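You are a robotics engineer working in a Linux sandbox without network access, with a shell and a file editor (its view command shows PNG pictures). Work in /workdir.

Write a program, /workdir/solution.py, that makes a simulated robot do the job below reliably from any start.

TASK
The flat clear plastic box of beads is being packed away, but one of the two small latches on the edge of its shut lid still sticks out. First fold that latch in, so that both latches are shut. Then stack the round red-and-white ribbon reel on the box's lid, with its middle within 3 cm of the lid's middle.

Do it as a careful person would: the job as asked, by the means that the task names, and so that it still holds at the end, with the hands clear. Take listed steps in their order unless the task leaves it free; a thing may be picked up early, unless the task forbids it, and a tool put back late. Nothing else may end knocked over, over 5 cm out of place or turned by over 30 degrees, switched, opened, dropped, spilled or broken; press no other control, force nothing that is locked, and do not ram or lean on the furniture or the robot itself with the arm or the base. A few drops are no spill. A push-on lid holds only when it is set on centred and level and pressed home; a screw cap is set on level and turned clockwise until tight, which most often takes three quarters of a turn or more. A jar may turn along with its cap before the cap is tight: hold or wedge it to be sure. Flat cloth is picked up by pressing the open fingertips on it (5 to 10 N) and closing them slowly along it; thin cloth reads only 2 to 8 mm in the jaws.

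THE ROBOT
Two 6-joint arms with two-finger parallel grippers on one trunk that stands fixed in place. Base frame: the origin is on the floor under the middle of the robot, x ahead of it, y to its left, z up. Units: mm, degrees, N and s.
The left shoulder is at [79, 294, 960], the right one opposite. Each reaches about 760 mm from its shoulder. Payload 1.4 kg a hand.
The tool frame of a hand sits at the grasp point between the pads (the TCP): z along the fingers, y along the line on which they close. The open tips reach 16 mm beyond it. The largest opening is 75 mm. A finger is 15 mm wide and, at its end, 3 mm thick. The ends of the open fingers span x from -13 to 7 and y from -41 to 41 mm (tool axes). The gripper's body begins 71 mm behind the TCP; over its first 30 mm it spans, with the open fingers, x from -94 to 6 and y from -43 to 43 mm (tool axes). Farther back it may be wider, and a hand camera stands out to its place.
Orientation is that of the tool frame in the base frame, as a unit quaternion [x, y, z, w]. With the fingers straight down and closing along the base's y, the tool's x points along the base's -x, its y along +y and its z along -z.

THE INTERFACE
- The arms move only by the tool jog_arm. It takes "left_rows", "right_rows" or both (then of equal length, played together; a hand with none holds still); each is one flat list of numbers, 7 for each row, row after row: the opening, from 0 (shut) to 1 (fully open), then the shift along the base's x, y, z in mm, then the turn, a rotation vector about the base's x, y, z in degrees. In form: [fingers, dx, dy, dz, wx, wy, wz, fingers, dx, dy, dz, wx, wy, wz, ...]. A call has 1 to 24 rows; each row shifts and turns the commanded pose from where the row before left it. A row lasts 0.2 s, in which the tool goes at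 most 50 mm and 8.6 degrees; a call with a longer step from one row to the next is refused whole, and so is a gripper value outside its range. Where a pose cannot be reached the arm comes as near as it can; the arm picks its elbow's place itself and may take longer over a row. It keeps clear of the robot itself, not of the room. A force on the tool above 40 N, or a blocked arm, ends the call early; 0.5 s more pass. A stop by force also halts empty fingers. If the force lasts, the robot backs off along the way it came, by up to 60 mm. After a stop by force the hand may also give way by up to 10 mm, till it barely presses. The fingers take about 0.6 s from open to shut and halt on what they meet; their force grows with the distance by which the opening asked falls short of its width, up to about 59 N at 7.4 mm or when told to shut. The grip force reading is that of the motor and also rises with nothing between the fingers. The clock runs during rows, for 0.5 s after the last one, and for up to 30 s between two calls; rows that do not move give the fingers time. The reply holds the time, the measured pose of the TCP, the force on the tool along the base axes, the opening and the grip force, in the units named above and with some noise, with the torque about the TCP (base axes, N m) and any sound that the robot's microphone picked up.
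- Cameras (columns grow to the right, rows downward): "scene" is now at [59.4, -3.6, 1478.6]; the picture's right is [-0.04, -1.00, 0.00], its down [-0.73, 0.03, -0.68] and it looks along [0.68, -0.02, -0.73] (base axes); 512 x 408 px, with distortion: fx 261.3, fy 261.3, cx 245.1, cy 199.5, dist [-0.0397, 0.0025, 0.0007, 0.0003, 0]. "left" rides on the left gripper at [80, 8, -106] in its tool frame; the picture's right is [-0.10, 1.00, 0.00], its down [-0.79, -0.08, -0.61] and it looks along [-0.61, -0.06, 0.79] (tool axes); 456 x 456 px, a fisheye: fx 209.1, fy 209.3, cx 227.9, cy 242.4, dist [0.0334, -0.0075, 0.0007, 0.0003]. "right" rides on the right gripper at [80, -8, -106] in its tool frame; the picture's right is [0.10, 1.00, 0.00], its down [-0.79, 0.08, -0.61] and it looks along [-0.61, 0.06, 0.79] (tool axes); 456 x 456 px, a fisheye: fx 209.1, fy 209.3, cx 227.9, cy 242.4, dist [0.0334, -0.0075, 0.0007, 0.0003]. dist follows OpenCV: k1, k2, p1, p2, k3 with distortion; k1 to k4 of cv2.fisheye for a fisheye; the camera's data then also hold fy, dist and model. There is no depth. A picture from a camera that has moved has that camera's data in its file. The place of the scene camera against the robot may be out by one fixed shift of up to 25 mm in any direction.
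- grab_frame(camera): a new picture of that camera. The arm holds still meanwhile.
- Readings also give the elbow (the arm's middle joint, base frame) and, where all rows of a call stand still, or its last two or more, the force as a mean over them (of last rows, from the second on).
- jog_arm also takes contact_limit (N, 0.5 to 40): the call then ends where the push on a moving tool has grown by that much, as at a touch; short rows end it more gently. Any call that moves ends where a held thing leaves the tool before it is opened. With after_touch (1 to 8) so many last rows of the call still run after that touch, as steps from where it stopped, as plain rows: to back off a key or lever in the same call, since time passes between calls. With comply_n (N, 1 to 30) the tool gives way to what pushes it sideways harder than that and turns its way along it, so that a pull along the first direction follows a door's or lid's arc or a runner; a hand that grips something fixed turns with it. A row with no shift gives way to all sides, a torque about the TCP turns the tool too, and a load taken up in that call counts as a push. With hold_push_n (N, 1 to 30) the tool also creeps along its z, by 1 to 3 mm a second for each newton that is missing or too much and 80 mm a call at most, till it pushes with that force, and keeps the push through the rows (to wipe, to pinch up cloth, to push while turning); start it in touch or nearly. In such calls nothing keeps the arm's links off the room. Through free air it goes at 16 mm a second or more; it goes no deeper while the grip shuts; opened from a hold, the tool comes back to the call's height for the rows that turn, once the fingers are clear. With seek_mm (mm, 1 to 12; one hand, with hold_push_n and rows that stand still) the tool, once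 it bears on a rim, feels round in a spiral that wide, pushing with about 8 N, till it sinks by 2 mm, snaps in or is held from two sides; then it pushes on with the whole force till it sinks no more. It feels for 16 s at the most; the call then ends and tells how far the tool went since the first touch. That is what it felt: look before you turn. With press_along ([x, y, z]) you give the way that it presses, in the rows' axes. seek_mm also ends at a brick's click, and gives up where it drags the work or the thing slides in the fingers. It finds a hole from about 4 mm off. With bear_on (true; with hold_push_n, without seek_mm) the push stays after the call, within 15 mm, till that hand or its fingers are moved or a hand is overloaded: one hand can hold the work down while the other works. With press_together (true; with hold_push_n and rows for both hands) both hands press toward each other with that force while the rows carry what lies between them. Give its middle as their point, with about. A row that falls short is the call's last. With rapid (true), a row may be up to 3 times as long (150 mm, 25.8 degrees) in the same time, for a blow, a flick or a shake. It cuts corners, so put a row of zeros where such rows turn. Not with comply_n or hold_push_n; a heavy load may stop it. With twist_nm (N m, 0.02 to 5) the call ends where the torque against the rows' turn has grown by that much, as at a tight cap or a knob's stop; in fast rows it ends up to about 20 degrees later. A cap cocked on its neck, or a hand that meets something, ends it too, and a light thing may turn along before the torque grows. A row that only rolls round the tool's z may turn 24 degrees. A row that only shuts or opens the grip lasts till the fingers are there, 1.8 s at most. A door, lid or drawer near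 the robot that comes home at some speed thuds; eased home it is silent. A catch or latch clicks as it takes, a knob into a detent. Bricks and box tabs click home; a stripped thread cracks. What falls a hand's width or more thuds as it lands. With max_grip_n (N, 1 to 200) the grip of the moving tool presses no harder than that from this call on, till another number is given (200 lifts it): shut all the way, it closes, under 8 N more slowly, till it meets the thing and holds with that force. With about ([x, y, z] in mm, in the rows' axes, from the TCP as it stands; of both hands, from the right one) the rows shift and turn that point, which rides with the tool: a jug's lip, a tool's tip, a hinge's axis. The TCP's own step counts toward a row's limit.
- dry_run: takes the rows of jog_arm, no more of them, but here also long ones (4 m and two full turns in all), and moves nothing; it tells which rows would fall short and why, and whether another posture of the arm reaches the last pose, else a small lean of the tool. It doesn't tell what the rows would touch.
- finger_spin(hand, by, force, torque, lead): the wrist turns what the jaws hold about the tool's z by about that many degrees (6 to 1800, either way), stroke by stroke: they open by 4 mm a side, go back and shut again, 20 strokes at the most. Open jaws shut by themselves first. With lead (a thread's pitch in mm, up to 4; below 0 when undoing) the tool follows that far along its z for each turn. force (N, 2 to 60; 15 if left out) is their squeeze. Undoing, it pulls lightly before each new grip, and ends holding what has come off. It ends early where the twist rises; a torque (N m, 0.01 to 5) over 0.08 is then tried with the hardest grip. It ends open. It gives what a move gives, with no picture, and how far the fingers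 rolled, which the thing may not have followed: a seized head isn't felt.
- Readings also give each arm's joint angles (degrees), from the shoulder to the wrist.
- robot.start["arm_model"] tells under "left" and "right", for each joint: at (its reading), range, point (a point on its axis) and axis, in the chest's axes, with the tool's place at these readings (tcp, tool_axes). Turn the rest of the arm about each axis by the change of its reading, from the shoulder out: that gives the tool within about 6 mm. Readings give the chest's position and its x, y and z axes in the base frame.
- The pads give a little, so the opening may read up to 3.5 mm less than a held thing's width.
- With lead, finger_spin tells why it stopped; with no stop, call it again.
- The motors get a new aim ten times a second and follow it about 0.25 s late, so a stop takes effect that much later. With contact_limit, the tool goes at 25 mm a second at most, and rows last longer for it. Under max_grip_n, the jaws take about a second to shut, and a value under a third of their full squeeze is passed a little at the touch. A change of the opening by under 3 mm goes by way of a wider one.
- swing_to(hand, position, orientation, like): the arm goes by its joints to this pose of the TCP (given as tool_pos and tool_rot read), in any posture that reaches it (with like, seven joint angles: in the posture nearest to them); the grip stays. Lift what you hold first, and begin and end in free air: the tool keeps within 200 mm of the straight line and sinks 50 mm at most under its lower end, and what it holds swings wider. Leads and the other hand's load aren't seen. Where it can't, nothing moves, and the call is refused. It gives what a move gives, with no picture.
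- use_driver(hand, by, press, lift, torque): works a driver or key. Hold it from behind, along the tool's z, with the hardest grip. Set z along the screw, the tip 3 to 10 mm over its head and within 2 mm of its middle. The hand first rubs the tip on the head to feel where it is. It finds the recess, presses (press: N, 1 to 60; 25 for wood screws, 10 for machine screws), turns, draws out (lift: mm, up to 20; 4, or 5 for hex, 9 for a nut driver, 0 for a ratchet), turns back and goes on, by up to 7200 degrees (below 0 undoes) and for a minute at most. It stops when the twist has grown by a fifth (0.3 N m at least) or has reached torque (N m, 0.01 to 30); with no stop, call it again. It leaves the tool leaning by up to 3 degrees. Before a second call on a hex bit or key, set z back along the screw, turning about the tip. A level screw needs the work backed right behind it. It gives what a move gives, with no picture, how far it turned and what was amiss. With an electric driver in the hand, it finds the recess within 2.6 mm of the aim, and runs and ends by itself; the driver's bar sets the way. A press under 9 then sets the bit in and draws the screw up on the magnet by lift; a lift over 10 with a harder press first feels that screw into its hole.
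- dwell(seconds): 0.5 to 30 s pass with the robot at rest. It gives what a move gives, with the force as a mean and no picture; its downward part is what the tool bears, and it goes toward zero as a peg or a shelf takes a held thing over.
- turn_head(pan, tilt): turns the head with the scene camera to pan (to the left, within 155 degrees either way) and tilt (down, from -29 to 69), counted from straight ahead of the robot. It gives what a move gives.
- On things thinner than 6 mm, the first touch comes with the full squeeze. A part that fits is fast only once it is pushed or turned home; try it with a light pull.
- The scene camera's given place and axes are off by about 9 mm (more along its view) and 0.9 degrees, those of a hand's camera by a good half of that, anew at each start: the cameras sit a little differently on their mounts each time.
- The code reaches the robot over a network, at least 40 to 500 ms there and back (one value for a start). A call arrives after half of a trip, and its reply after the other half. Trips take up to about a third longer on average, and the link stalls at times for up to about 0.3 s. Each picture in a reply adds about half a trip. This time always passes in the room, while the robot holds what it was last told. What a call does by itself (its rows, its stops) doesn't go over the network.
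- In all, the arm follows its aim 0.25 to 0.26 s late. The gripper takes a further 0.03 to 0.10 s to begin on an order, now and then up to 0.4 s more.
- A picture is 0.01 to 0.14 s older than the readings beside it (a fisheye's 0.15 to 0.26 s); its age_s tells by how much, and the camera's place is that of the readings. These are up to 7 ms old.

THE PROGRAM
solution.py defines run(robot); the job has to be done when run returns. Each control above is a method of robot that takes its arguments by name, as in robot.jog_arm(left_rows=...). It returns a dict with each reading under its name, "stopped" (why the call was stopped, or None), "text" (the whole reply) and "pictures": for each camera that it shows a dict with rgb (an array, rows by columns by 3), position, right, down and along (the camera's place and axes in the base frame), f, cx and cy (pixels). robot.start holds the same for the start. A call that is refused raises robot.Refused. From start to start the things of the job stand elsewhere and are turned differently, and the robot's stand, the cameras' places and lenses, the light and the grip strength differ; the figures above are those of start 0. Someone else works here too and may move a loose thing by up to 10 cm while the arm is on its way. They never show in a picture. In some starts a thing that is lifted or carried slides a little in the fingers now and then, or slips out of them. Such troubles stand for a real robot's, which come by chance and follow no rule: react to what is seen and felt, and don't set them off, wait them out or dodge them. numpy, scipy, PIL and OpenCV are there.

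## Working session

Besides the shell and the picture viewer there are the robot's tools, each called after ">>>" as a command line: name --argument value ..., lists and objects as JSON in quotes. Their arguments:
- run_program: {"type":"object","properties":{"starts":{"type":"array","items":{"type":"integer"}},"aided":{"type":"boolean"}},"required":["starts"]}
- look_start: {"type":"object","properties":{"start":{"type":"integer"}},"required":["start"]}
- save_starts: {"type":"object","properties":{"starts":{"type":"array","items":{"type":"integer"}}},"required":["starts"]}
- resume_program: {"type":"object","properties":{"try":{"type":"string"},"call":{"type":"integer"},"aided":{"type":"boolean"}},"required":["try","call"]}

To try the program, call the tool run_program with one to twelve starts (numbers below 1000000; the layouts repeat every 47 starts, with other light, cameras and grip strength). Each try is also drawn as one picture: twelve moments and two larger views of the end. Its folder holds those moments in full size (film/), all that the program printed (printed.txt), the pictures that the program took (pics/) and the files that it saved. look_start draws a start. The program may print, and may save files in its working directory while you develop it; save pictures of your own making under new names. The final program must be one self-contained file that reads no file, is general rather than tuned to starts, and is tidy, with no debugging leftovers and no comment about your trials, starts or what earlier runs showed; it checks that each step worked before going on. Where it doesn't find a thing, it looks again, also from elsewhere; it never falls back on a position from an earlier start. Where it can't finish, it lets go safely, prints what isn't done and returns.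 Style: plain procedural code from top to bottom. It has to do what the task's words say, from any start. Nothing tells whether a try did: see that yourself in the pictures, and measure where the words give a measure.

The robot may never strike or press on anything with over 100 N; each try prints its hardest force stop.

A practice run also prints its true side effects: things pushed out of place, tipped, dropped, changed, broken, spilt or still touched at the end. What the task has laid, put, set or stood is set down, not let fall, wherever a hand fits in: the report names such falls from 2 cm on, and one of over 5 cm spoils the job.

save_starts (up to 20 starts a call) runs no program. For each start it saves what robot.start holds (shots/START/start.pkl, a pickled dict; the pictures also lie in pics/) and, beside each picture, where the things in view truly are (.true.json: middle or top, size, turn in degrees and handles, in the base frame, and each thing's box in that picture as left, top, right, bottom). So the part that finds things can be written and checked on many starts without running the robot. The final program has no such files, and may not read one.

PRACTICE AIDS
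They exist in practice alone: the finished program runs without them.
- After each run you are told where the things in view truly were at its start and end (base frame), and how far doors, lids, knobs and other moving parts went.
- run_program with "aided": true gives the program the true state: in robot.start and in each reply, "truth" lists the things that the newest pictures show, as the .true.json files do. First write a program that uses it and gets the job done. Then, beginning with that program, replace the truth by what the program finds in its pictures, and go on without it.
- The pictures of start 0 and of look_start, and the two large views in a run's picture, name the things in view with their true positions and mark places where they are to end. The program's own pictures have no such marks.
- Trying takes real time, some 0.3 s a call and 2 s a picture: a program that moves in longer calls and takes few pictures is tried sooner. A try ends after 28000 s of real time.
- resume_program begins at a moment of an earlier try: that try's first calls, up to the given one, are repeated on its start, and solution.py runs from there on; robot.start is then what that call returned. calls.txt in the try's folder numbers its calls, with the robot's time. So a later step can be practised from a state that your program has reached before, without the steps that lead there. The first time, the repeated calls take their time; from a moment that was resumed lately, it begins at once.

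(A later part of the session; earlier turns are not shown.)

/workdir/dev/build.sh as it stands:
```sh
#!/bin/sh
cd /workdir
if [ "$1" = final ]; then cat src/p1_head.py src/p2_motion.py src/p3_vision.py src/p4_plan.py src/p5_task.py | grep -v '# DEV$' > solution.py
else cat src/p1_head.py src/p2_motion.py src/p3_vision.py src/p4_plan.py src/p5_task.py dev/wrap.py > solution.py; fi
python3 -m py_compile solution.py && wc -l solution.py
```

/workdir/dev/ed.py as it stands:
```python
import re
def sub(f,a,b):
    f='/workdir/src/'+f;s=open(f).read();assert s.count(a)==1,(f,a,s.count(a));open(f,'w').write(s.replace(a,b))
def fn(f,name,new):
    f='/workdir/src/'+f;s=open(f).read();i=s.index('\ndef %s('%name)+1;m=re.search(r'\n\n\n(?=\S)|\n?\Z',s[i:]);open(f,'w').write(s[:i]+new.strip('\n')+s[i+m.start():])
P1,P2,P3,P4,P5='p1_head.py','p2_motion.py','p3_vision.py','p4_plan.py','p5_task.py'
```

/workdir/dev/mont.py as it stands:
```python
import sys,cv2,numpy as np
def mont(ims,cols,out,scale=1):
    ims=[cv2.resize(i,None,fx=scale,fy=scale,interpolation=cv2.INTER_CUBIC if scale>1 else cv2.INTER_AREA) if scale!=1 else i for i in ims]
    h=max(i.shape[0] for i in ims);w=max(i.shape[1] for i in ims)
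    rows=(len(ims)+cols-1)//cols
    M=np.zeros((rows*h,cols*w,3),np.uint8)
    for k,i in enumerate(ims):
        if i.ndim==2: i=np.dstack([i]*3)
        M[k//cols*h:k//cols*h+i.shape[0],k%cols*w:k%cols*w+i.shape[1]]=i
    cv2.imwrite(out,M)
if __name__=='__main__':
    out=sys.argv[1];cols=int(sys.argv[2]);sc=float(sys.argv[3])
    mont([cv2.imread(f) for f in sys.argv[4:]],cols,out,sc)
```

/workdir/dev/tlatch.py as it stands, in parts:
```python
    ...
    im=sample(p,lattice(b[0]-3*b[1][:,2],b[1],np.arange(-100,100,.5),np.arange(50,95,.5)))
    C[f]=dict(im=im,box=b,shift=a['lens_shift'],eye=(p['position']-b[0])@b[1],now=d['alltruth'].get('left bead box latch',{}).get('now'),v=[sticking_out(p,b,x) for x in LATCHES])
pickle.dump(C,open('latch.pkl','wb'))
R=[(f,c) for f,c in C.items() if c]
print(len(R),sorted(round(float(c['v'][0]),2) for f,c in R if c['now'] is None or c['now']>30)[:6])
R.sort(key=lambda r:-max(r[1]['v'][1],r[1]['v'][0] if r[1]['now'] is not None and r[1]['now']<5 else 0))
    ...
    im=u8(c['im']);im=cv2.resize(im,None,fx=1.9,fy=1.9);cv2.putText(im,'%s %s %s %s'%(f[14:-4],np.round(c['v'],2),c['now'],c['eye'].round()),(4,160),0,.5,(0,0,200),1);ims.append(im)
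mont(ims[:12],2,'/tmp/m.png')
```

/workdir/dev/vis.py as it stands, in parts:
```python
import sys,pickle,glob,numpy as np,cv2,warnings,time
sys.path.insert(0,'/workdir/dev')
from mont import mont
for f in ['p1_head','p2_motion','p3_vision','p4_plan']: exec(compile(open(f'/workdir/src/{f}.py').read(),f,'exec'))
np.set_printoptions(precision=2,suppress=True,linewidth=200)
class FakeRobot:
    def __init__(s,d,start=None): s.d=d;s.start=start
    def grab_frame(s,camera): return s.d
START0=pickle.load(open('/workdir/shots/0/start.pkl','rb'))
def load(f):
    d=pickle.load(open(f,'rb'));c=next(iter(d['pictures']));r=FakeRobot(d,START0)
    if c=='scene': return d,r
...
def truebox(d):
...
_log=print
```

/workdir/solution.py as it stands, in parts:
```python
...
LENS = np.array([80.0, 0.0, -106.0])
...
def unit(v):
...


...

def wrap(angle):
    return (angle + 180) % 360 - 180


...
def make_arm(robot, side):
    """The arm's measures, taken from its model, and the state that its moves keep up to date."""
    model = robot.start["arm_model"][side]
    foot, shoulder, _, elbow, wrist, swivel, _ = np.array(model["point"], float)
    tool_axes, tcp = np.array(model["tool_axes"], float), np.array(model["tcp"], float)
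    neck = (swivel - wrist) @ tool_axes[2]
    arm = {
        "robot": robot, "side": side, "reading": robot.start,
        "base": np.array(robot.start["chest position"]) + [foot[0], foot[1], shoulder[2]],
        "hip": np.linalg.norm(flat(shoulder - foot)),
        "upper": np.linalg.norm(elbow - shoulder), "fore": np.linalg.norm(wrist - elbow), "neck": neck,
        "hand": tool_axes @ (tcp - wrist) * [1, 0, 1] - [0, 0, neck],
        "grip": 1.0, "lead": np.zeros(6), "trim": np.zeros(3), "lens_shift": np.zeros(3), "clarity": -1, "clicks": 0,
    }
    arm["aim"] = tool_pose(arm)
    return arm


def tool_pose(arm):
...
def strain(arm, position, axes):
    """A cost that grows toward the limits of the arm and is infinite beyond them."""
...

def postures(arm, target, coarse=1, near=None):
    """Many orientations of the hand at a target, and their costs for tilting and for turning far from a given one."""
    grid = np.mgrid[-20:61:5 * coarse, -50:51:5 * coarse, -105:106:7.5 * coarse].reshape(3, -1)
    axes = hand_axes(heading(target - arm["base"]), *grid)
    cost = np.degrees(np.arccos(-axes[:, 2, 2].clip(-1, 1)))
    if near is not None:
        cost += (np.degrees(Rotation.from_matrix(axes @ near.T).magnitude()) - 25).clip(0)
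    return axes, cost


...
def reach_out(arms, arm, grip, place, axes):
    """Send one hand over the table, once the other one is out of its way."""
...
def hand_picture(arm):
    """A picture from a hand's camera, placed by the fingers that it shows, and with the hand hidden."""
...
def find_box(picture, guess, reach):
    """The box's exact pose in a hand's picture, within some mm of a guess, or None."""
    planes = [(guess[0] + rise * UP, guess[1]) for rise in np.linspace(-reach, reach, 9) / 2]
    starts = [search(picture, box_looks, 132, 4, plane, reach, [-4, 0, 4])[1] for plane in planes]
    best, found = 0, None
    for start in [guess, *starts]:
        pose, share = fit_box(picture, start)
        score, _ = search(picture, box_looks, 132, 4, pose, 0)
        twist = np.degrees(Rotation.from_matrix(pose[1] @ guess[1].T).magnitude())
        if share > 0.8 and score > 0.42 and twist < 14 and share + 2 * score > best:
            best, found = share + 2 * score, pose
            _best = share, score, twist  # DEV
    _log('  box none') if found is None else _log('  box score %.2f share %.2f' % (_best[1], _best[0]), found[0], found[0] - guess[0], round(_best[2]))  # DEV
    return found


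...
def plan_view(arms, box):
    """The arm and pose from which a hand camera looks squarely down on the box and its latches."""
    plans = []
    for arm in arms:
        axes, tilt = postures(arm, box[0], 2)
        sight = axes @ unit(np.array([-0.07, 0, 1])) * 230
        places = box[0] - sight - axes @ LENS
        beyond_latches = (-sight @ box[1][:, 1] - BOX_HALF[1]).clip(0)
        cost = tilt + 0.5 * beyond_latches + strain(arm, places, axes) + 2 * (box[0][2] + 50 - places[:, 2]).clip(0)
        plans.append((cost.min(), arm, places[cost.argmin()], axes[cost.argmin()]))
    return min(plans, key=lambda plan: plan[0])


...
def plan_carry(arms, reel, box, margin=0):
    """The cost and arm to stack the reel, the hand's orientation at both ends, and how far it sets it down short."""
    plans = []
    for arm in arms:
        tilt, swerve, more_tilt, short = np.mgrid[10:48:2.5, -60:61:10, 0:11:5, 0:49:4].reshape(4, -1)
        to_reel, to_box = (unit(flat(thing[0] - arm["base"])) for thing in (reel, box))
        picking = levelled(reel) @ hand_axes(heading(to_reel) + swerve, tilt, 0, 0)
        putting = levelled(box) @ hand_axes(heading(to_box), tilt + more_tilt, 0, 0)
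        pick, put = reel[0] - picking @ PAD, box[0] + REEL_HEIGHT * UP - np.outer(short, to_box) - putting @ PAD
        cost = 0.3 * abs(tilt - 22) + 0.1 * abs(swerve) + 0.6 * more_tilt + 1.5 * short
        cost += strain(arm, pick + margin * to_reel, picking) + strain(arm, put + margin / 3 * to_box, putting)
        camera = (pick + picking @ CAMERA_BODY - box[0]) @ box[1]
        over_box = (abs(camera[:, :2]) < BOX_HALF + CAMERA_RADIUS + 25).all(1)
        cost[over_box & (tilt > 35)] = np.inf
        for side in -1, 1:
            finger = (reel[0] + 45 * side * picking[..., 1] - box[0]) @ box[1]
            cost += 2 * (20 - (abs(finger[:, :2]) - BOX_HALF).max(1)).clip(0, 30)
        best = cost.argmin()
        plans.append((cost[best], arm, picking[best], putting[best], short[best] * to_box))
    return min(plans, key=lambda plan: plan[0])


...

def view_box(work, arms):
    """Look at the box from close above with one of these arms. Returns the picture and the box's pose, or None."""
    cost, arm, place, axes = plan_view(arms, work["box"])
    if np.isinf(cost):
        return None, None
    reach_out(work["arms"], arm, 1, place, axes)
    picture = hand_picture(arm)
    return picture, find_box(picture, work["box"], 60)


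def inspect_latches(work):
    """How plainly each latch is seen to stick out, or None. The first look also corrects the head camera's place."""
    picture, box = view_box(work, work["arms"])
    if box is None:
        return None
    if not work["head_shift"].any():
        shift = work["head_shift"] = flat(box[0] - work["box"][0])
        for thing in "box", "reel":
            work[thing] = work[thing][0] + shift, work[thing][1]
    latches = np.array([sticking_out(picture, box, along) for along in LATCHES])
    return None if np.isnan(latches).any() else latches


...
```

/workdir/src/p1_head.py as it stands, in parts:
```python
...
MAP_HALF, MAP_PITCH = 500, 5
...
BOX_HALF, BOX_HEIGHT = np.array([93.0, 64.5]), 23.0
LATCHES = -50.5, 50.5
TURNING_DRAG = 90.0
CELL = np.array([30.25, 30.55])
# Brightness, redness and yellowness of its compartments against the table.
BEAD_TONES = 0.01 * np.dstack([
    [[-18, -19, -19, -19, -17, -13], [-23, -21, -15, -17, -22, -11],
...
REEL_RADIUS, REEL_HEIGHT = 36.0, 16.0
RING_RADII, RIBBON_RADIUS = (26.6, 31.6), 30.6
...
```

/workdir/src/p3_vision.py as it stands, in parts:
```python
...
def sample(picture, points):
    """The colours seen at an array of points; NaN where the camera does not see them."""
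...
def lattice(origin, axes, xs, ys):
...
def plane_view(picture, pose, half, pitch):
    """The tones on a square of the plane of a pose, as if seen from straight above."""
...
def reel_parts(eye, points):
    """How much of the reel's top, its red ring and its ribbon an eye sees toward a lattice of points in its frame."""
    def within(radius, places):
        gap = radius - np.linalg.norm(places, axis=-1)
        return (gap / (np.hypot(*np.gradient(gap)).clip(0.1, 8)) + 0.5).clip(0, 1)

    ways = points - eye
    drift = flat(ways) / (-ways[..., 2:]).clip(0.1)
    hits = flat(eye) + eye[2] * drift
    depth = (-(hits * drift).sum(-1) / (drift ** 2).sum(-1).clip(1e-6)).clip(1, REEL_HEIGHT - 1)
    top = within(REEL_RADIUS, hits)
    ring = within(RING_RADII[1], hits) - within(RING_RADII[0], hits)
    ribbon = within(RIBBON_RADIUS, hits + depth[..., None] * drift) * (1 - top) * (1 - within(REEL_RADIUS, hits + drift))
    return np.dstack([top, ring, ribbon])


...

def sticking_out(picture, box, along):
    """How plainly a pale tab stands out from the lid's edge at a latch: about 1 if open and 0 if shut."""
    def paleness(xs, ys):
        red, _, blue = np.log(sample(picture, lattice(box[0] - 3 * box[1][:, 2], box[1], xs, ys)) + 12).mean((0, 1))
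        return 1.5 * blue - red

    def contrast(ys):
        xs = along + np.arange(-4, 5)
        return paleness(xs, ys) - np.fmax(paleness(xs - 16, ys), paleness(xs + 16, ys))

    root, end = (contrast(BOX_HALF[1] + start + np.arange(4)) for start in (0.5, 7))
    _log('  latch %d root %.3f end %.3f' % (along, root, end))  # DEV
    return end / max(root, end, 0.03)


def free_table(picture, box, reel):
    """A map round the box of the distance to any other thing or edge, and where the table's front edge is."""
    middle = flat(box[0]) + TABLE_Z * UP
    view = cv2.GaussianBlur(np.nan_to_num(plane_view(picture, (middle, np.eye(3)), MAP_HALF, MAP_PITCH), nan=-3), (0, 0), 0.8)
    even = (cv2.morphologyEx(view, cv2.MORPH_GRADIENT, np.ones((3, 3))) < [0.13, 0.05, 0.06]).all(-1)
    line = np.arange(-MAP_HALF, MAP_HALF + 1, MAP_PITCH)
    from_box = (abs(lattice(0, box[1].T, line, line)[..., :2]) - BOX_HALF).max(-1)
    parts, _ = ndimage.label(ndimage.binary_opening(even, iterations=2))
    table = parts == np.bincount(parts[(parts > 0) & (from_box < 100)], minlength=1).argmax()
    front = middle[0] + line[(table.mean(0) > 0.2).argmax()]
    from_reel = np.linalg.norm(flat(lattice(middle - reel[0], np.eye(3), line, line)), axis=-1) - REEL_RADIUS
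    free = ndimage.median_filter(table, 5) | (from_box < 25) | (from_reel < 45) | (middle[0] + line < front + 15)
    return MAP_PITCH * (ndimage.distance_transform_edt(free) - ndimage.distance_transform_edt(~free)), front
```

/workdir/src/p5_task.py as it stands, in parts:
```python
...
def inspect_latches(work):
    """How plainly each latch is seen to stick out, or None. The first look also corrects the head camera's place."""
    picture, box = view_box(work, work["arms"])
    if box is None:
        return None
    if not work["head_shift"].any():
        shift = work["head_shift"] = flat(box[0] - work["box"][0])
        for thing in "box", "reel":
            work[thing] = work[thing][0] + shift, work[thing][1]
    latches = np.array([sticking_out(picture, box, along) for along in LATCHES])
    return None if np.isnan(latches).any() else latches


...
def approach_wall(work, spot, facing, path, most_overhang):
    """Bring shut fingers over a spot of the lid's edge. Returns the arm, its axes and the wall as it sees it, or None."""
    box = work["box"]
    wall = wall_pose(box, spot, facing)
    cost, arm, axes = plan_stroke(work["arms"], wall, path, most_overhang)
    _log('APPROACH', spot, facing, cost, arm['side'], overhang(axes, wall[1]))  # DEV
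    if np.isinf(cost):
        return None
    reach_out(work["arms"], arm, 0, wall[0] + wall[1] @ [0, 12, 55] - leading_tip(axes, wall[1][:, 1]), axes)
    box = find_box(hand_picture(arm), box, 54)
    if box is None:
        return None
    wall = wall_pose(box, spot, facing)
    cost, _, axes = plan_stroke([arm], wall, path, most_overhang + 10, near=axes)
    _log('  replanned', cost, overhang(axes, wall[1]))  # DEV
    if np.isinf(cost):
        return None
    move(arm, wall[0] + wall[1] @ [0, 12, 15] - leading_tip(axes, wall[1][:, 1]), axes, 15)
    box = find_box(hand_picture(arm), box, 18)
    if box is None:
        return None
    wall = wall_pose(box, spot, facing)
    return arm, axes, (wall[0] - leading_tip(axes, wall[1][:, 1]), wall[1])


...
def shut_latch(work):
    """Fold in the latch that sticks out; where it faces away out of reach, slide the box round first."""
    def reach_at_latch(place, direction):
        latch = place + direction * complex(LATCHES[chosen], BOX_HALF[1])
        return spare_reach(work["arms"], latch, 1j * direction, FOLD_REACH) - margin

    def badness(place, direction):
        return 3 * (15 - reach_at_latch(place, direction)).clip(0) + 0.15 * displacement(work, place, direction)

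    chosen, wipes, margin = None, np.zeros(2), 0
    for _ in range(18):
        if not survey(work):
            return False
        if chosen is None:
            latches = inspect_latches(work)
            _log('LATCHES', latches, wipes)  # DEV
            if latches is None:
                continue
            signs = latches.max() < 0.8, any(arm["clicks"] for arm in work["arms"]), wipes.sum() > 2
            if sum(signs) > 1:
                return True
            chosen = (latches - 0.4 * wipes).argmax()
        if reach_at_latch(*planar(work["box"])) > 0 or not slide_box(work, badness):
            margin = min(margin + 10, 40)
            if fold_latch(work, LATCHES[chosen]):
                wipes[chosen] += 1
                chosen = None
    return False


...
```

```bash
cd /workdir; dev/lg.sh runs/025_* | sed 's/S([^)]*) /S /g'
```

```text
025_start143 lens0.69 lens0.67 S L[ 1. -0.1] Ar oh-7 click@1,6,-10/5 S L[-0.1 -0.1] ST c4l c3/31 grip70.9 down-2 S ON(-1,-2) 
025_start150 lens0.69 lens0.68 S L[1. 0.3] Al oh-5 click@2,2,-11/-1 S L[-0.  0.1] ST cinfl DRAG(-52,30) land(-0,1) S ST c8l c5/44 grip71.1 down-0 S ON(4,2) 
025_start152 lens0.75 lens0.64 S L[1. 0.7] Al oh-7 click@-1,3,-15/2 S L[ 0.2 -0.1] ST c6l c6/43 grip70.8 down0 S ON(1,1) 
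025_start156 lens0.79 lens0.75 S L[ 1. -0.1] Al oh-6 click@-0,5,-12/5 S L[-0.2 -0.1] ST c5l c6/37 grip70.6 down-4 S ON(-1,-2) 
025_start164 lens0.75 lens0.67 S L[ 1. -0.1] Al oh-3 click@-1,7,-12/5 S L[-0.1 -0.1] ST c8l c7/44 grip70.9 down-2 S ON(-0,1) 
025_start167 lens0.42 lens0.70 S L[1. 0.] Al oh-6 click@2,3,-15/2 S L[0.2 0.1] ST c31r c22/48 grip70.6 down4 S ON(-5,-7) 
025_start177 lens0.66 lens0.65 S L[1. 0.2] Al oh-4 click@-0,4,-11/5 S L[-0.  0.2] ST c19r c18/46 r(.77,.18) grip70.7 b.57,0.85 down3 S ON(-4,-3) 
025_start179 lens0.62 lens0.69 S L[1. 0.3] PUSH-42 Al oh14 S Al oh-2 click@1,4,-10/5 S L[-0. -0.3] D(-14-13j) 7 PUSH-27 Al oh-4 S S L[ 0.1 -0. ] ST c14r c11/49 grip71.1 b.50,0.85 down3 S ON(-8,-8) 
025_start180 lens0.76 lens0.74 S L[1. 0.1] PUSH-87 Al oh-2 S PUSH-42 Ar oh-4 S Ar oh-5 click@0,6,-12/5 S L[ 0. -0.1] D(-69-26j) -17 PUSH-62 Al oh-5 S D(-35+12j) -10 PUSH-62 Al oh-5 S S L[-0. -0.] ST c15r c17/49 grip70.6 b.67,0.85 down2 S ON(-3,-9) 
025_start185 lens0.46 lens0.44 S L[1. 0.1] Al oh-6 click@1,2,-14/-1 S L[0.1 0. ] ST cinfl DRAG(-145,39) land(1,2) S ST cinfl DRAG(-30,52) land(2,-1) S ST c11l c7/49 grip70.8 down-1 S ON(-3,2) 
```

```bash
cd /workdir/dev; sed -i 's/ims\[:12\],2/ims[:int(sys.argv[1])],2/' tlatch.py; python3 tlatch.py 4; grep 'latch -\?5' ../runs/025_start152/dev.log
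```

```text
85 [1.0, 1.0, 1.0, 1.0, 1.0, 1.0]
  latch -50 root 0.255 end 0.531
  latch 50 root 0.250 end 0.178
  latch -50 root 0.520 end 0.082
  latch 50 root 0.542 end -0.041
```

View /tmp/m.png

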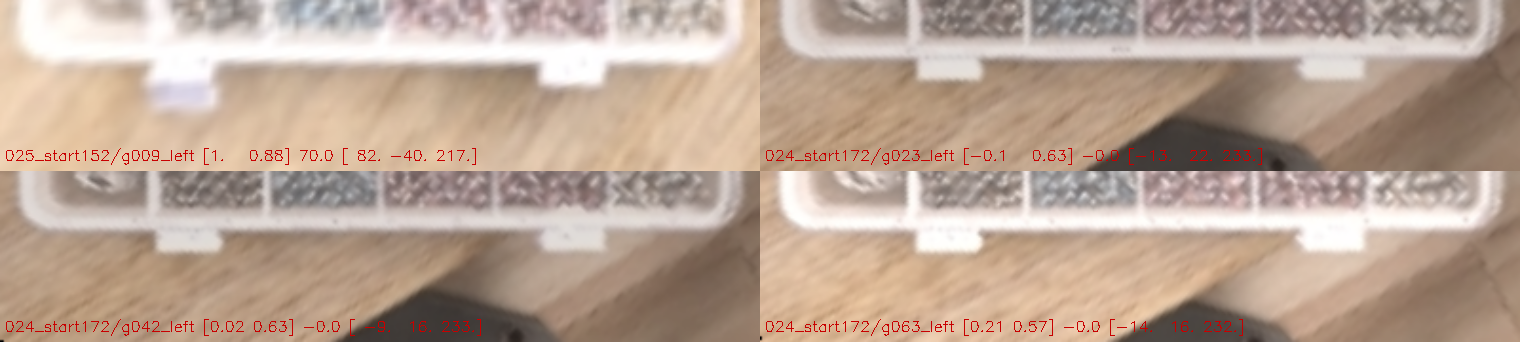

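View /workdir/runs/025_start180/film.png

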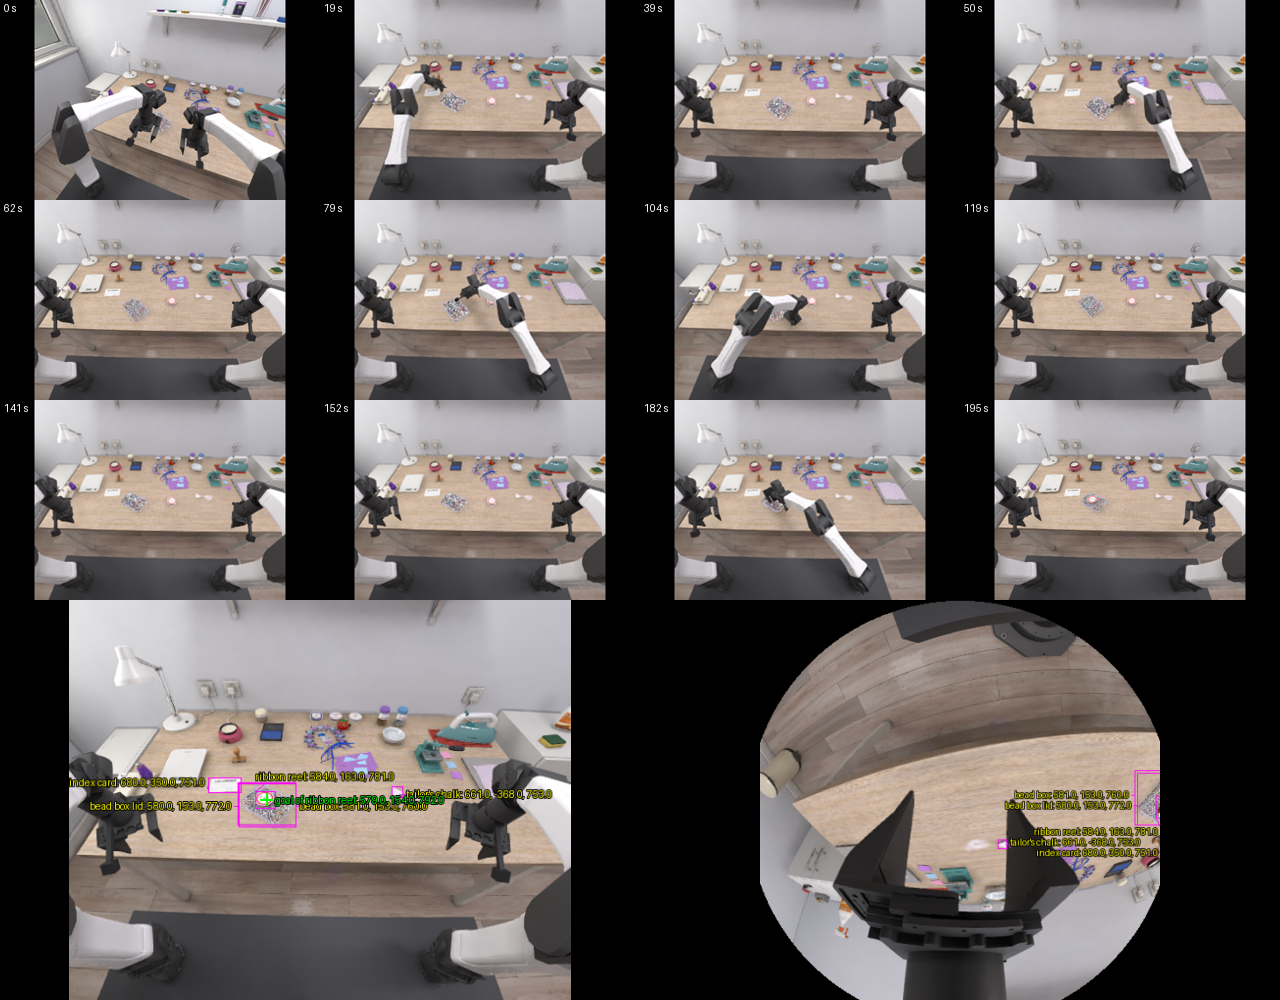

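```bash
cd /workdir/dev; cat > t.py <<'E'
from vis import *
C=pickle.load(open('latch.pkl','rb'))
def prof(im,along):
    L=np.log(im+12);P=1.5*L[...,2]-L[...,0]
    pale=lambda x:P[::2,int((x+100-4)*2):int((x+100+4)*2)+1].mean(1)
    return (pale(along)-np.fmax(pale(along-16),pale(along+16)))[14:]   # index 0 = 64 mm
def v1(p,e): 
    q=ndimage.uniform_filter1d(p,3);return q[e]/max(q[2:7].max(),.03)
def v2(p,_):
    q=ndimage.gaussian_filter1d(np.nan_to_num(p),1.5,order=1);return 3+q[3:18].argmin()
def v3(p,_):
    p=np.nan_to_num(p)[2:19];return 2+np.cumsum(p-ndimage.uniform_filter1d(p,3)[:5].max()*_).argmax()
for fn,a in (v1,9),(v1,10),(v1,11),(v2,0),(v3,.5),(v3,.6):
    op=[fn(prof(c['im'],-50.5),a) for c in C.values() if c and c['v'][0]>.9]
    sh=[fn(prof(c['im'],-50.5),a) for c in C.values() if c and c['v'][0]<.9]+[fn(prof(c['im'],50.5),a) for c in C.values() if c]
    print(fn.__name__,a,len(op),np.sort(op)[:5],np.median(op),len(sh),np.sort(sh)[-6:],np.median(sh))
E
python3 t.py
```

```text
v1 9 37 [0.73 0.89 0.9  0.92 0.93] 0.9878895 133 [0.37 0.38 0.41 0.42 0.46 0.46] 0.034742117
v1 10 37 [0.72 0.82 0.86 0.86 0.88] 0.9738204 133 [0.24 0.32 0.33 0.42 0.43 0.43] -0.028861709
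v1 11 37 [0.7  0.71 0.74 0.8  0.8 ] 0.89723325 133 [0.22 0.26 0.29 0.36 0.37 0.43] -0.053147297
v2 0 37 [12 12 13 13 13] 13.0 133 [8 8 8 8 8 9] 7.0
v3 0.5 37 [11 12 12 12 12] 13.0 133 [7 7 7 8 8 8] 6.0
v3 0.6 37 [11 12 12 12 12] 12.0 133 [7 7 7 7 7 8] 6.0
```

```bash
cd /workdir/dev; python3 - <<'E'
from ed import *
fn(P3,'sticking_out','''
def sticking_out(picture, box, along):
    """How many mm the pale tab of a latch stands out from the lid's edge; NaN if it is hidden."""
    def paleness(x):
        points = lattice(box[0] - 3 * box[1][:, 2], box[1], x + np.arange(-4, 5), BOX_HALF[1] + lengths)
        return np.log(sample(picture, points) + 12).mean(1) @ [-1, 0, 1.5]

    lengths = np.arange(1.5, 14.1, 0.5)
    contrast = paleness(along) - np.fmax(paleness(along - 16), paleness(along + 16))
    if np.isnan(contrast).any():
        return np.nan
    root = ndimage.uniform_filter1d(contrast[:11], 5).max()
    return lengths[np.cumsum(contrast - 0.55 * root).argmax()]
''')
sub(P1,"LATCHES = -50.5, 50.5\n","LATCHES = -50.5, 50.5\n# A latch that stands out by more than this is open.\nLATCH_SHUT = 9.2\n# The lever at which a push turns the box as readily as it shifts it.\n")
sub(P5,"latches.max() < 0.8","latches.max() < LATCH_SHUT")
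sub(P5,"latches - 0.4 * wipes","latches - 2 * wipes")
sub(P5,"How plainly each latch is seen to stick out","How far each latch is seen to stick out")
s=open('tlatch.py').read().replace("sorted(round(float(c['v'][0]),2) for f,c in R if c['now'] is None or c['now']>30)[:6]","np.unique([c['v'] for f,c in R],return_counts=True)");open('tlatch.py','w').write(s)
E
rm latch.pkl; python3 tlatch.py 4; cd ..; dev/build.sh
```

```text
85 (array([ 5. ,  5.5,  6. ,  6.5,  7. ,  7.5, 11. , 11.5, 12. , 12.5, 13. , 13.5, 14. ,  nan]), array([19, 32, 43, 30,  7,  1,  1,  6, 12, 11,  5,  1,  1,  1]))
1073 solution.py
```

```bash
cd /workdir/dev; python3 - <<'E'
from ed import *
sub(P1,'''def wrap(angle):
    return (angle + 180) % 360 - 180''','''def angle_between(axes, other):
    return np.degrees(np.arccos((((axes * other).sum((-2, -1)) - 1) / 2).clip(-1, 1)))''')
sub(P2,"cost += (np.degrees(Rotation.from_matrix(axes @ near.T).magnitude()) - 25).clip(0)","cost += (angle_between(axes, near) - 25).clip(0)")
sub(P2,"cost = np.degrees(np.arccos(-axes[:, 2, 2].clip(-1, 1)))","cost = np.degrees(np.arccos(-axes[:, 2, 2].clip(-1, 1))) + blindness(arm, axes)")
sub(P2,"def postures(",'''def blindness(arm, axes):
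    """A cost for orientations like those from which the hand's camera has looked in vain."""
    return sum(0.5 * (25 - angle_between(axes, blind)).clip(0) for blind in arm["blind"])


def postures(''')
sub(P2,'''"trim": np.zeros(3), "lens_shift": np.zeros(3), "clarity": -1, "clicks": 0,''','''"trim": np.zeros(3), "clicks": 0,
        "lens_shift": np.zeros(3), "clarity": -1, "blind": [],''')
sub(P3,"twist = np.degrees(Rotation.from_matrix(pose[1] @ guess[1].T).magnitude())","twist = angle_between(pose[1], guess[1])")
sub(P3,"if np.isnan(contrast).any():","if np.isnan(contrast[lengths < 11.5]).any():")
sub(P3,"np.cumsum(contrast - 0.55","np.nancumsum(contrast - 0.55")
sub(P4,"""        axes, tilt = postures(arm, box[0], 2)
        sight = axes @ unit(np.array([-0.07, 0, 1])) * 230
        places = box[0] - sight - axes @ LENS
        beyond_latches = (-sight @ box[1][:, 1] - BOX_HALF[1]).clip(0)
        cost = tilt + 0.5 * beyond_latches + strain(arm, places, axes) + 2 * (box[0][2] + 50 - places[:, 2]).clip(0)
""","""        axes, cost = postures(arm, box[0], 2)
        eyes = 18 * box[1][:, 1] - axes @ [-16, 0, 230]
        places = box[0] + eyes - axes @ LENS
        beyond_latches = (eyes @ box[1][:, 1] - BOX_HALF[1]).clip(0)
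        cost += 0.5 * beyond_latches + strain(arm, places, axes) + 2 * (box[0][2] + 50 - places[:, 2]).clip(0)
""")
sub(P4,"+ 0.6 * more_tilt + 1.5 * short","+ 0.6 * more_tilt + 1.5 * short + blindness(arm, picking)")
fn(P5,'view_box','''
def look(arm, find, guess, reach):
    """Find a thing with a hand's camera. Where that fails, later plans will look from elsewhere."""
    arm["picture"] = hand_picture(arm)
    pose = find(arm["picture"], guess, reach)
    if pose is None:
        arm["blind"].append(tool_pose(arm)[1])
    return pose


def view_box(work, arms):
    """Look at the box from close above. Returns the arm that did it, and the box's pose or None."""
    cost, arm, place, axes = plan_view(arms, work["box"])
    if np.isinf(cost):
        return arm, None
    reach_out(work["arms"], arm, 1, place, axes)
    return arm, look(arm, find_box, work["box"], 60)
''')
sub(P5,'picture, box = view_box(work, work["arms"])','arm, box = view_box(work, work["arms"])')
sub(P5,'sticking_out(picture, box, along) for','sticking_out(arm["picture"], box, along) for')
import re
s=open('/workdir/src/'+P5).read()
s,n=re.subn(r'(find_box|find_reel|find)\(hand_picture\(arm\), ',r'look(arm, \1, ',s);print(n)
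open('/workdir/src/'+P5,'w').write(s)
open('vis.py','a').write("wrap=lambda a:(a+180)%360-180\n")
E
cd ..; grep -n 'wrap(' src/*; dev/build.sh; python3 -m pyflakes solution.py 2>&1 | head; awk 'length>120 && !/# DEV$/ {print FILENAME":"FNR": "length}' src/*
```

```text
src/p2_motion.py:21:def wrap(angle):
1073 solution.py
python3.13: No module named pyflakes
src/p3_vision.py:195: 121
src/p3_vision.py:271: 126
src/p5_task.py:65: 122Traceback (most recent call last):
  File "<stdin>", line 2, in <module>
  File "/workdir/dev/ed.py", line 3, in sub
    f='/workdir/src/'+f;s=open(f).read();assert s.count(a)==1,(f,a,s.count(a));open(f,'w').write(s.replace(a,b))
                                                ^^^^^^^^^^^^^
AssertionError: ('/workdir/src/p1_head.py', 'def wrap(angle):\n    return (angle + 180) % 360 - 180', 0)
```

```bash
cd /workdir/dev; python3 - <<'E'
from ed import *
sub(P2,'''def wrap(angle):
    return (angle + 180) % 360 - 180''','''def angle_between(axes, other):
    return np.degrees(np.arccos((((axes * other).sum((-2, -1)) - 1) / 2).clip(-1, 1)))''')
sub(P2,"cost += (np.degrees(Rotation.from_matrix(axes @ near.T).magnitude()) - 25).clip(0)","cost += (angle_between(axes, near) - 25).clip(0)")
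sub(P2,"cost = np.degrees(np.arccos(-axes[:, 2, 2].clip(-1, 1)))","cost = np.degrees(np.arccos(-axes[:, 2, 2].clip(-1, 1))) + blindness(arm, axes)")
sub(P2,"def postures(",'''def blindness(arm, axes):
    """A cost for orientations like those from which the hand's camera has looked in vain."""
    return sum(0.5 * (25 - angle_between(axes, blind)).clip(0) for blind in arm["blind"])


def postures(''')
sub(P2,'''"trim": np.zeros(3), "lens_shift": np.zeros(3), "clarity": -1, "clicks": 0,''','''"trim": np.zeros(3), "clicks": 0,
        "lens_shift": np.zeros(3), "clarity": -1, "picture": None, "blind": [],''')
sub(P3,"twist = np.degrees(Rotation.from_matrix(pose[1] @ guess[1].T).magnitude())","twist = angle_between(pose[1], guess[1])")
sub(P3,"if np.isnan(contrast).any():","if np.isnan(contrast[lengths < 11.5]).any():")
sub(P3,"np.cumsum(contrast - 0.55","np.nancumsum(contrast - 0.55")
sub(P4,"""        axes, tilt = postures(arm, box[0], 2)
        sight = axes @ unit(np.array([-0.07, 0, 1])) * 230
        places = box[0] - sight - axes @ LENS
        beyond_latches = (-sight @ box[1][:, 1] - BOX_HALF[1]).clip(0)
        cost = tilt + 0.5 * beyond_latches + strain(arm, places, axes) + 2 * (box[0][2] + 50 - places[:, 2]).clip(0)
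""","""        axes, cost = postures(arm, box[0], 2)
        eyes = 18 * box[1][:, 1] - axes @ [-16, 0, 230]
        places = box[0] + eyes - axes @ LENS
        beyond_latches = (eyes @ box[1][:, 1] - BOX_HALF[1]).clip(0)
        cost += 0.5 * beyond_latches + strain(arm, places, axes) + 2 * (box[0][2] + 50 - places[:, 2]).clip(0)
""")
sub(P4,"+ 0.6 * more_tilt + 1.5 * short","+ 0.6 * more_tilt + 1.5 * short + blindness(arm, picking)")
fn(P5,'view_box','''
def look(arm, find, guess, reach):
    """Find a thing with a hand's camera. Where that fails, later plans will look from elsewhere."""
    arm["picture"] = hand_picture(arm)
    pose = find(arm["picture"], guess, reach)
    if pose is None:
        arm["blind"].append(tool_pose(arm)[1])
    return pose


def view_box(work, arms):
    """Look at the box from close above. Returns the arm that did it, and the box's pose or None."""
    cost, arm, place, axes = plan_view(arms, work["box"])
    if np.isinf(cost):
        return arm, None
    reach_out(work["arms"], arm, 1, place, axes)
    return arm, look(arm, find_box, work["box"], 60)
''')
sub(P5,'picture, box = view_box(work, work["arms"])','arm, box = view_box(work, work["arms"])')
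sub(P5,'sticking_out(picture, box, along) for','sticking_out(arm["picture"], box, along) for')
import re
s=open('/workdir/src/'+P5).read()
s,n=re.subn(r'(find_box|find_reel|find)\(hand_picture\(arm\), ',r'look(arm, \1, ',s);print(n)
open('/workdir/src/'+P5,'w').write(s)
open('vis.py','a').write("wrap=lambda a:(a+180)%360-180\n")
sub(P3,"""    ribbon = within(RIBBON_RADIUS, hits + depth[..., None] * drift) * (1 - top) * (1 - within(REEL_RADIUS, hits + drift))
""","""    past_flange = (1 - top) * (1 - within(REEL_RADIUS, hits + drift))
    ribbon = within(RIBBON_RADIUS, hits + depth[..., None] * drift) * past_flange
""")
sub(P3,"""    view = cv2.GaussianBlur(np.nan_to_num(plane_view(picture, (middle, np.eye(3)), MAP_HALF, MAP_PITCH), nan=-3), (0, 0), 0.8)
""","""    view = plane_view(picture, (middle, np.eye(3)), MAP_HALF, MAP_PITCH)
    view = cv2.GaussianBlur(np.nan_to_num(view, nan=-3), (0, 0), 0.8)
""")
sub(P5,"Bring shut fingers over a spot of the lid's edge. Returns the arm, its axes and the wall as it sees it, or None.","Bring shut fingers over a spot of the lid's edge. Returns the arm, its axes and the wall it sees, or None.")
E
cd ..; grep -n 'wrap(' src/*; dev/build.sh; awk 'length>120 && !/# DEV$/ {print FILENAME":"FNR": "length}' src/*
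```

```text
6
1089 solution.py
```

>>> run_program --starts '[144,151,153,155,158,159,163,165]' --aided true

```text
start 144: the program ran to its end; ended at 131 s after 59 calls; force stops 0; side effects: none; picture: runs/026_start144/film.png
truly, at the start (base frame, mm): ribbon reel middle [571.0, -242.0, 758.0], turned 171.0 degrees; bead box middle [442.0, -53.0, 760.0], turned -160.0 degrees; bead box lid middle [442.0, -52.0, 772.0], turned to -0.0 degrees (shut 0.0, open 184.0)
truly, at the end (base frame, mm): left bead box latch middle [512.0, -98.0, 767.0], turned to -0.0 degrees (shut 0.0, open 70.0); ribbon reel middle [446.0, -47.0, 781.0], turned -138.0 degrees; bead box middle [442.0, -52.0, 760.0], turned -160.0 degrees; right bead box latch middle [417.0, -132.0, 767.0], turned to -0.0 degrees (shut 0.0, open 70.0); tailor's chalk middle [661.0, -418.0, 753.0], turned -70.0 degrees; winder crank middle [554.0, 695.0, 802.0], turned to 0.0 degrees (shut 0.0, open 360.0); bead box lid middle [442.0, -52.0, 772.0], turned to -0.0 degrees (shut 0.0, open 184.0)
truly, parts that move: bead box lid turns from 0 (shut) to 184 (open) degrees: -0 at the start, -0 to -0 on the way, -0 at the end; winder crank turns from 0 (shut) to 360 (open) degrees: 0 at the start, 0 to 0 on the way, 0 at the end; left bead box latch turns from 0 (shut) to 70 (open) degrees: 70 at the start, -0 to 70 on the way, -0 at the end; right bead box latch turns from 0 (shut) to 70 (open) degrees: -0 at the start, -0 to -0 on the way, -0 at the end; kitchen scale tare button slides from 0 (shut) to 2 (open) mm: -0 at the start, -0 to -0 on the way, -0 at the end

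start 151: the program ran to its end; ended at 118 s after 53 calls; force stops 0; side effects: none; picture: runs/026_start151/film.png
truly, at the start (base frame, mm): ribbon reel middle [599.0, -42.0, 758.0], turned -124.0 degrees; bead box middle [687.0, 148.0, 760.0], turned 18.0 degrees; bead box lid middle [687.0, 148.0, 772.0], turned to -0.0 degrees (shut 0.0, open 184.0); index card middle [680.0, 400.0, 751.0], turned -85.0 degrees
truly, at the end (base frame, mm): left bead box latch middle [618.0, 195.0, 767.0], turned to -0.0 degrees (shut 0.0, open 70.0); ribbon reel middle [691.0, 145.0, 781.0], turned -83.0 degrees; bead box middle [687.0, 148.0, 760.0], turned 18.0 degrees; tailor's chalk middle [661.0, -318.0, 753.0], turned -70.0 degrees; index card middle [680.0, 400.0, 751.0], turned -85.0 degrees; elastic cord hank middle [601.0, 164.0, 755.0], turned 43.0 degrees
truly, parts that move: bead box lid turns from 0 (shut) to 184 (open) degrees: -0 at the start, -0 to -0 on the way, -0 at the end; felt flower turns from 0 (shut) to 55 (open) degrees: 0.2 at the start, 0.2 to 0.2 on the way, 0.2 at the end; felt flower turns from 0 (shut) to 55 (open) degrees: 0 at the start, 0 to 0 on the way, 0 at the end; felt flower turns from 0 (shut) to 55 (open) degrees: 0 at the start, 0 to 0 on the way, 0 at the end; left bead box latch turns from 0 (shut) to 70 (open) degrees: 70 at the start, -0 to 70 on the way, -0 at the end; crackle bead turns from 0 (shut) to 55 (open) degrees: -0 at the start, -0 to -0 on the way, -0 at the end; right bead box latch turns from 0 (shut) to 70 (open) degrees: -0 at the start, -0 to -0 on the way, -0 at the end; felt flower turns from 0 (shut) to 55 (open) degrees: 0.2 at the start, 0.2 to 0.2 on the way, 0.2 at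 the end

start 153: the program ran to its end; ended at 94 s after 45 calls; force stops 0; side effects: none; picture: runs/026_start153/film.png
truly, at the start (base frame, mm): left bead box latch middle [434.0, 76.0, 772.0], turned to 70.0 degrees (shut 0.0, open 70.0); ribbon reel middle [507.0, -287.0, 758.0], turned 47.0 degrees; bead box middle [515.0, 50.0, 760.0], turned 36.0 degrees; elastic cord hank middle [428.0, 38.0, 755.0], turned 61.0 degrees; bead box lid middle [516.0, 49.0, 772.0], turned to -0.0 degrees (shut 0.0, open 184.0)
truly, at the end (base frame, mm): left bead box latch middle [436.0, 73.0, 767.0], turned to -0.0 degrees (shut 0.0, open 70.0); ribbon reel middle [521.0, 51.0, 781.0], turned 83.0 degrees; bead box middle [515.0, 50.0, 760.0], turned 36.0 degrees; right bead box latch middle [517.0, 133.0, 767.0], turned to -0.0 degrees (shut 0.0, open 70.0); winder crank middle [604.0, 695.0, 802.0], turned to 0.0 degrees (shut 0.0, open 360.0); elastic cord hank middle [428.0, 37.0, 755.0], turned 61.0 degrees
truly, parts that move: left bead box latch turns from 0 (shut) to 70 (open) degrees: 70 at the start, -0 to 70 on the way, -0 at the end; bead box lid turns from 0 (shut) to 184 (open) degrees: -0 at the start, -0 to -0 on the way, -0 at the end; winder crank turns from 0 (shut) to 360 (open) degrees: 0 at the start, 0 to 0 on the way, 0 at the end; right bead box latch turns from 0 (shut) to 70 (open) degrees: -0 at the start, -0 to -0 on the way, -0 at the end; kitchen scale tare button slides from 0 (shut) to 2 (open) mm: -0 at the start, -0 to -0 on the way, -0 at the end

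start 155: the program ran to its end; ended at 107 s after 49 calls; force stops 0; side effects: none; picture: runs/026_start155/film.png
truly, at the start (base frame, mm): ribbon reel middle [625.0, -308.0, 758.0], turned -42.0 degrees; bead box middle [616.0, -25.0, 760.0], turned -158.0 degrees; bead box lid middle [616.0, -24.0, 772.0], turned to -0.0 degrees (shut 0.0, open 184.0); tailor's chalk middle [761.0, -418.0, 753.0], turned -70.0 degrees
truly, at the end (base frame, mm): ribbon reel middle [621.0, -22.0, 781.0], turned -15.0 degrees; bead box middle [616.0, -24.0, 760.0], turned -158.0 degrees
truly, parts that move: bead box lid turns from 0 (shut) to 184 (open) degrees: -0 at the start, -0 to 0.2 on the way, -0 at the end; left bead box latch turns from 0 (shut) to 70 (open) degrees: 70 at the start, -0 to 70 on the way, -0 at the end; right bead box latch turns from 0 (shut) to 70 (open) degrees: -0 at the start, -0 to -0 on the way, -0 at the end; die press lever turns from 0 (shut) to 36 (open) degrees: -0 at the start, -0 to -0 on the way, -0 at the end

start 158: the program ran to its end; ended at 99 s after 47 calls; force stops 0; side effects: none; picture: runs/026_start158/film.png
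truly, at the start (base frame, mm): ribbon reel middle [500.0, -94.0, 758.0], turned -91.0 degrees; bead box middle [565.0, 106.0, 760.0], turned 78.0 degrees; bead box lid middle [566.0, 105.0, 772.0], turned to -0.0 degrees (shut 0.0, open 184.0)
truly, at the end (base frame, mm): left bead box latch middle [490.0, 70.0, 767.0], turned to -0.0 degrees (shut 0.0, open 70.0); ribbon reel middle [570.0, 103.0, 781.0], turned -65.0 degrees; bead box middle [565.0, 106.0, 760.0], turned 78.0 degrees; right bead box latch middle [511.0, 169.0, 767.0], turned to -0.0 degrees (shut 0.0, open 70.0); bead box lid middle [566.0, 105.0, 772.0], turned to -0.0 degrees (shut 0.0, open 184.0)
truly, parts that move: bead box lid turns from 0 (shut) to 184 (open) degrees: -0 at the start, -0 to -0 on the way, -0 at the end; left bead box latch turns from 0 (shut) to 70 (open) degrees: 70 at the start, -0 to 70 on the way, -0 at the end; right bead box latch turns from 0 (shut) to 70 (open) degrees: -0 at the start, -0 to -0 on the way, -0 at the end

start 159: the program ran to its end; ended at 98 s after 45 calls; force stops 0; side effects: none; picture: runs/026_start159/film.png
truly, at the start (base frame, mm): ribbon reel middle [588.0, -163.0, 758.0], turned -10.0 degrees; bead box middle [590.0, 79.0, 760.0], turned 93.0 degrees; bead box lid middle [591.0, 79.0, 772.0], turned to -0.0 degrees (shut 0.0, open 184.0); tailor's chalk middle [711.0, -318.0, 753.0], turned -70.0 degrees
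truly, at the end (base frame, mm): left bead box latch middle [527.0, 24.0, 767.0], turned to 0.0 degrees (shut 0.0, open 70.0); ribbon reel middle [595.0, 81.0, 781.0], turned 11.0 degrees; bead box middle [590.0, 79.0, 760.0], turned 94.0 degrees; right bead box latch middle [521.0, 125.0, 767.0], turned to -0.0 degrees (shut 0.0, open 70.0)
truly, parts that move: bead box lid turns from 0 (shut) to 184 (open) degrees: -0 at the start, -0 to -0 on the way, -0 at the end; left bead box latch turns from 0 (shut) to 70 (open) degrees: 70 at the start, 0 to 70 on the way, 0 at the end; right bead box latch turns from 0 (shut) to 70 (open) degrees: -0 at the start, -0 to -0 on the way, -0 at the end

start 163: the program ran to its end; ended at 113 s after 52 calls; force stops 0; side effects: none; picture: runs/026_start163/film.png
truly, at the start (base frame, mm): ribbon reel middle [595.0, -166.0, 758.0], turned 166.0 degrees; bead box middle [473.0, 119.0, 760.0], turned 70.0 degrees; elastic cord hank middle [407.0, 61.0, 755.0], turned 94.0 degrees; bead box lid middle [473.0, 119.0, 772.0], turned to -0.0 degrees (shut 0.0, open 184.0)
truly, at the end (base frame, mm): left bead box latch middle [393.0, 94.0, 767.0], turned to -0.0 degrees (shut 0.0, open 70.0); ribbon reel middle [477.0, 120.0, 781.0], turned -163.0 degrees; bead box middle [473.0, 119.0, 760.0], turned 70.0 degrees; right bead box latch middle [428.0, 189.0, 767.0], turned to -0.0 degrees (shut 0.0, open 70.0); bead box lid middle [473.0, 118.0, 772.0], turned to -0.0 degrees (shut 0.0, open 184.0); elastic cord hank middle [407.0, 60.0, 755.0], turned 94.0 degrees; winder crank middle [604.0, 695.0, 802.0], turned to 0.0 degrees (shut 0.0, open 360.0)
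truly, parts that move: bead box lid turns from 0 (shut) to 184 (open) degrees: -0 at the start, -0 to -0 on the way, -0 at the end; winder crank turns from 0 (shut) to 360 (open) degrees: 0 at the start, 0 to 0 on the way, 0 at the end; left bead box latch turns from 0 (shut) to 70 (open) degrees: 70 at the start, -0 to 70 on the way, -0 at the end; right bead box latch turns from 0 (shut) to 70 (open) degrees: -0 at the start, -0 to -0 on the way, -0 at the end

start 165: the program ran to its end; ended at 131 s after 61 calls; force stops 0; side effects: none; picture: runs/026_start165/film.png
truly, at the start (base frame, mm): left bead box latch middle [486.0, 98.0, 772.0], turned to 70.0 degrees (shut 0.0, open 70.0); ribbon reel middle [693.0, -94.0, 758.0], turned 139.0 degrees; bead box middle [567.0, 130.0, 760.0], turned 75.0 degrees; bead box lid middle [567.0, 129.0, 772.0], turned to -0.0 degrees (shut 0.0, open 184.0)
truly, at the end (base frame, mm): left bead box latch middle [490.0, 97.0, 767.0], turned to -0.0 degrees (shut 0.0, open 70.0); ribbon reel middle [574.0, 137.0, 781.0], turned 163.0 degrees; bead box middle [567.0, 130.0, 760.0], turned 76.0 degrees; right bead box latch middle [515.0, 195.0, 767.0], turned to -0.0 degrees (shut 0.0, open 70.0); bead box lid middle [567.0, 129.0, 772.0], turned to -0.0 degrees (shut 0.0, open 184.0); elastic cord hank middle [507.0, 65.0, 755.0], turned 100.0 degrees
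truly, parts that move: left bead box latch turns from 0 (shut) to 70 (open) degrees: 70 at the start, -0 to 70 on the way, -0 at the end; bead box lid turns from 0 (shut) to 184 (open) degrees: -0 at the start, -0 to -0 on the way, -0 at the end; right bead box latch turns from 0 (shut) to 70 (open) degrees: -0 at the start, -0 to -0 on the way, -0 at the end
```

```bash
cd /workdir; dev/lg.sh runs/026_* | sed 's/S([^)]*) /S /g'; cp -r src dev/src_026
```

```text
026_start144 lens0.68 lens0.71 S L[12.5 6.5] Ar oh-3 click@-0,3,-12/2 S L[5.5 6. ] ST c0r c0/23 NOREEL S ST c7r c6/34 grip70.7 down-1 S ON(-3,-5) 
026_start151 lens0.74 lens0.65 S L[12.5 6.5] Al oh-4 click@-0,3,-14/2 S L[4.5 4.5] ST c18l c8/51 NOREEL S ST c14l c11/51 grip70.6 down0 S ON(-5,-1) 
026_start153 lens0.66 lens0.67 S L[12.5 5.5] Ar oh-5 click@-1,2,-15/2 S L[5. 5.] ST c2r c2/31 grip70.8 down-1 S ON(-2,-4) 
026_start155 lens0.66 lens0.61 S L[12. 5.] Ar oh-5 click@-0,-1,-16/-8 S L[5. 5.] ST c6r c6/42 grip70.7 down1 S ON(-5,-1) 
026_start158 lens0.34 lens0.71 S L[13.5 6. ] Ar oh-4 click@0,3,-13/2 S L[7. 6.] ST c5l r(.38,.17) c8/53 grip70.6 down1 S ON(-0,4) 
026_start159 lens0.75 lens0.77 S L[13. 6.] Al oh-4 click@1,6,-12/5 S L[6.5 6.5] ST c8r c9/45 grip70.6 down-2 S ON(1,-0) 
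026_start163 lens0.64 lens0.70 S L[13.5 6. ] Ar oh-3 click@-1,2,-11/2 S L[7.5 6.5] ST c3r c3/30 grip70.7 down-2 S ON(0,-4) 
026_start165 lens0.48 lens0.42 S L[12.5 5.5] Ar oh-4 click@1,3,-12/2 S L[6. 6.5] ST cinfl DRAG(-52,-30) r(.47,.02) land(-0,-0) S ST c11r c11/50 grip70.8 down3 S ON(-3,-8) 
```

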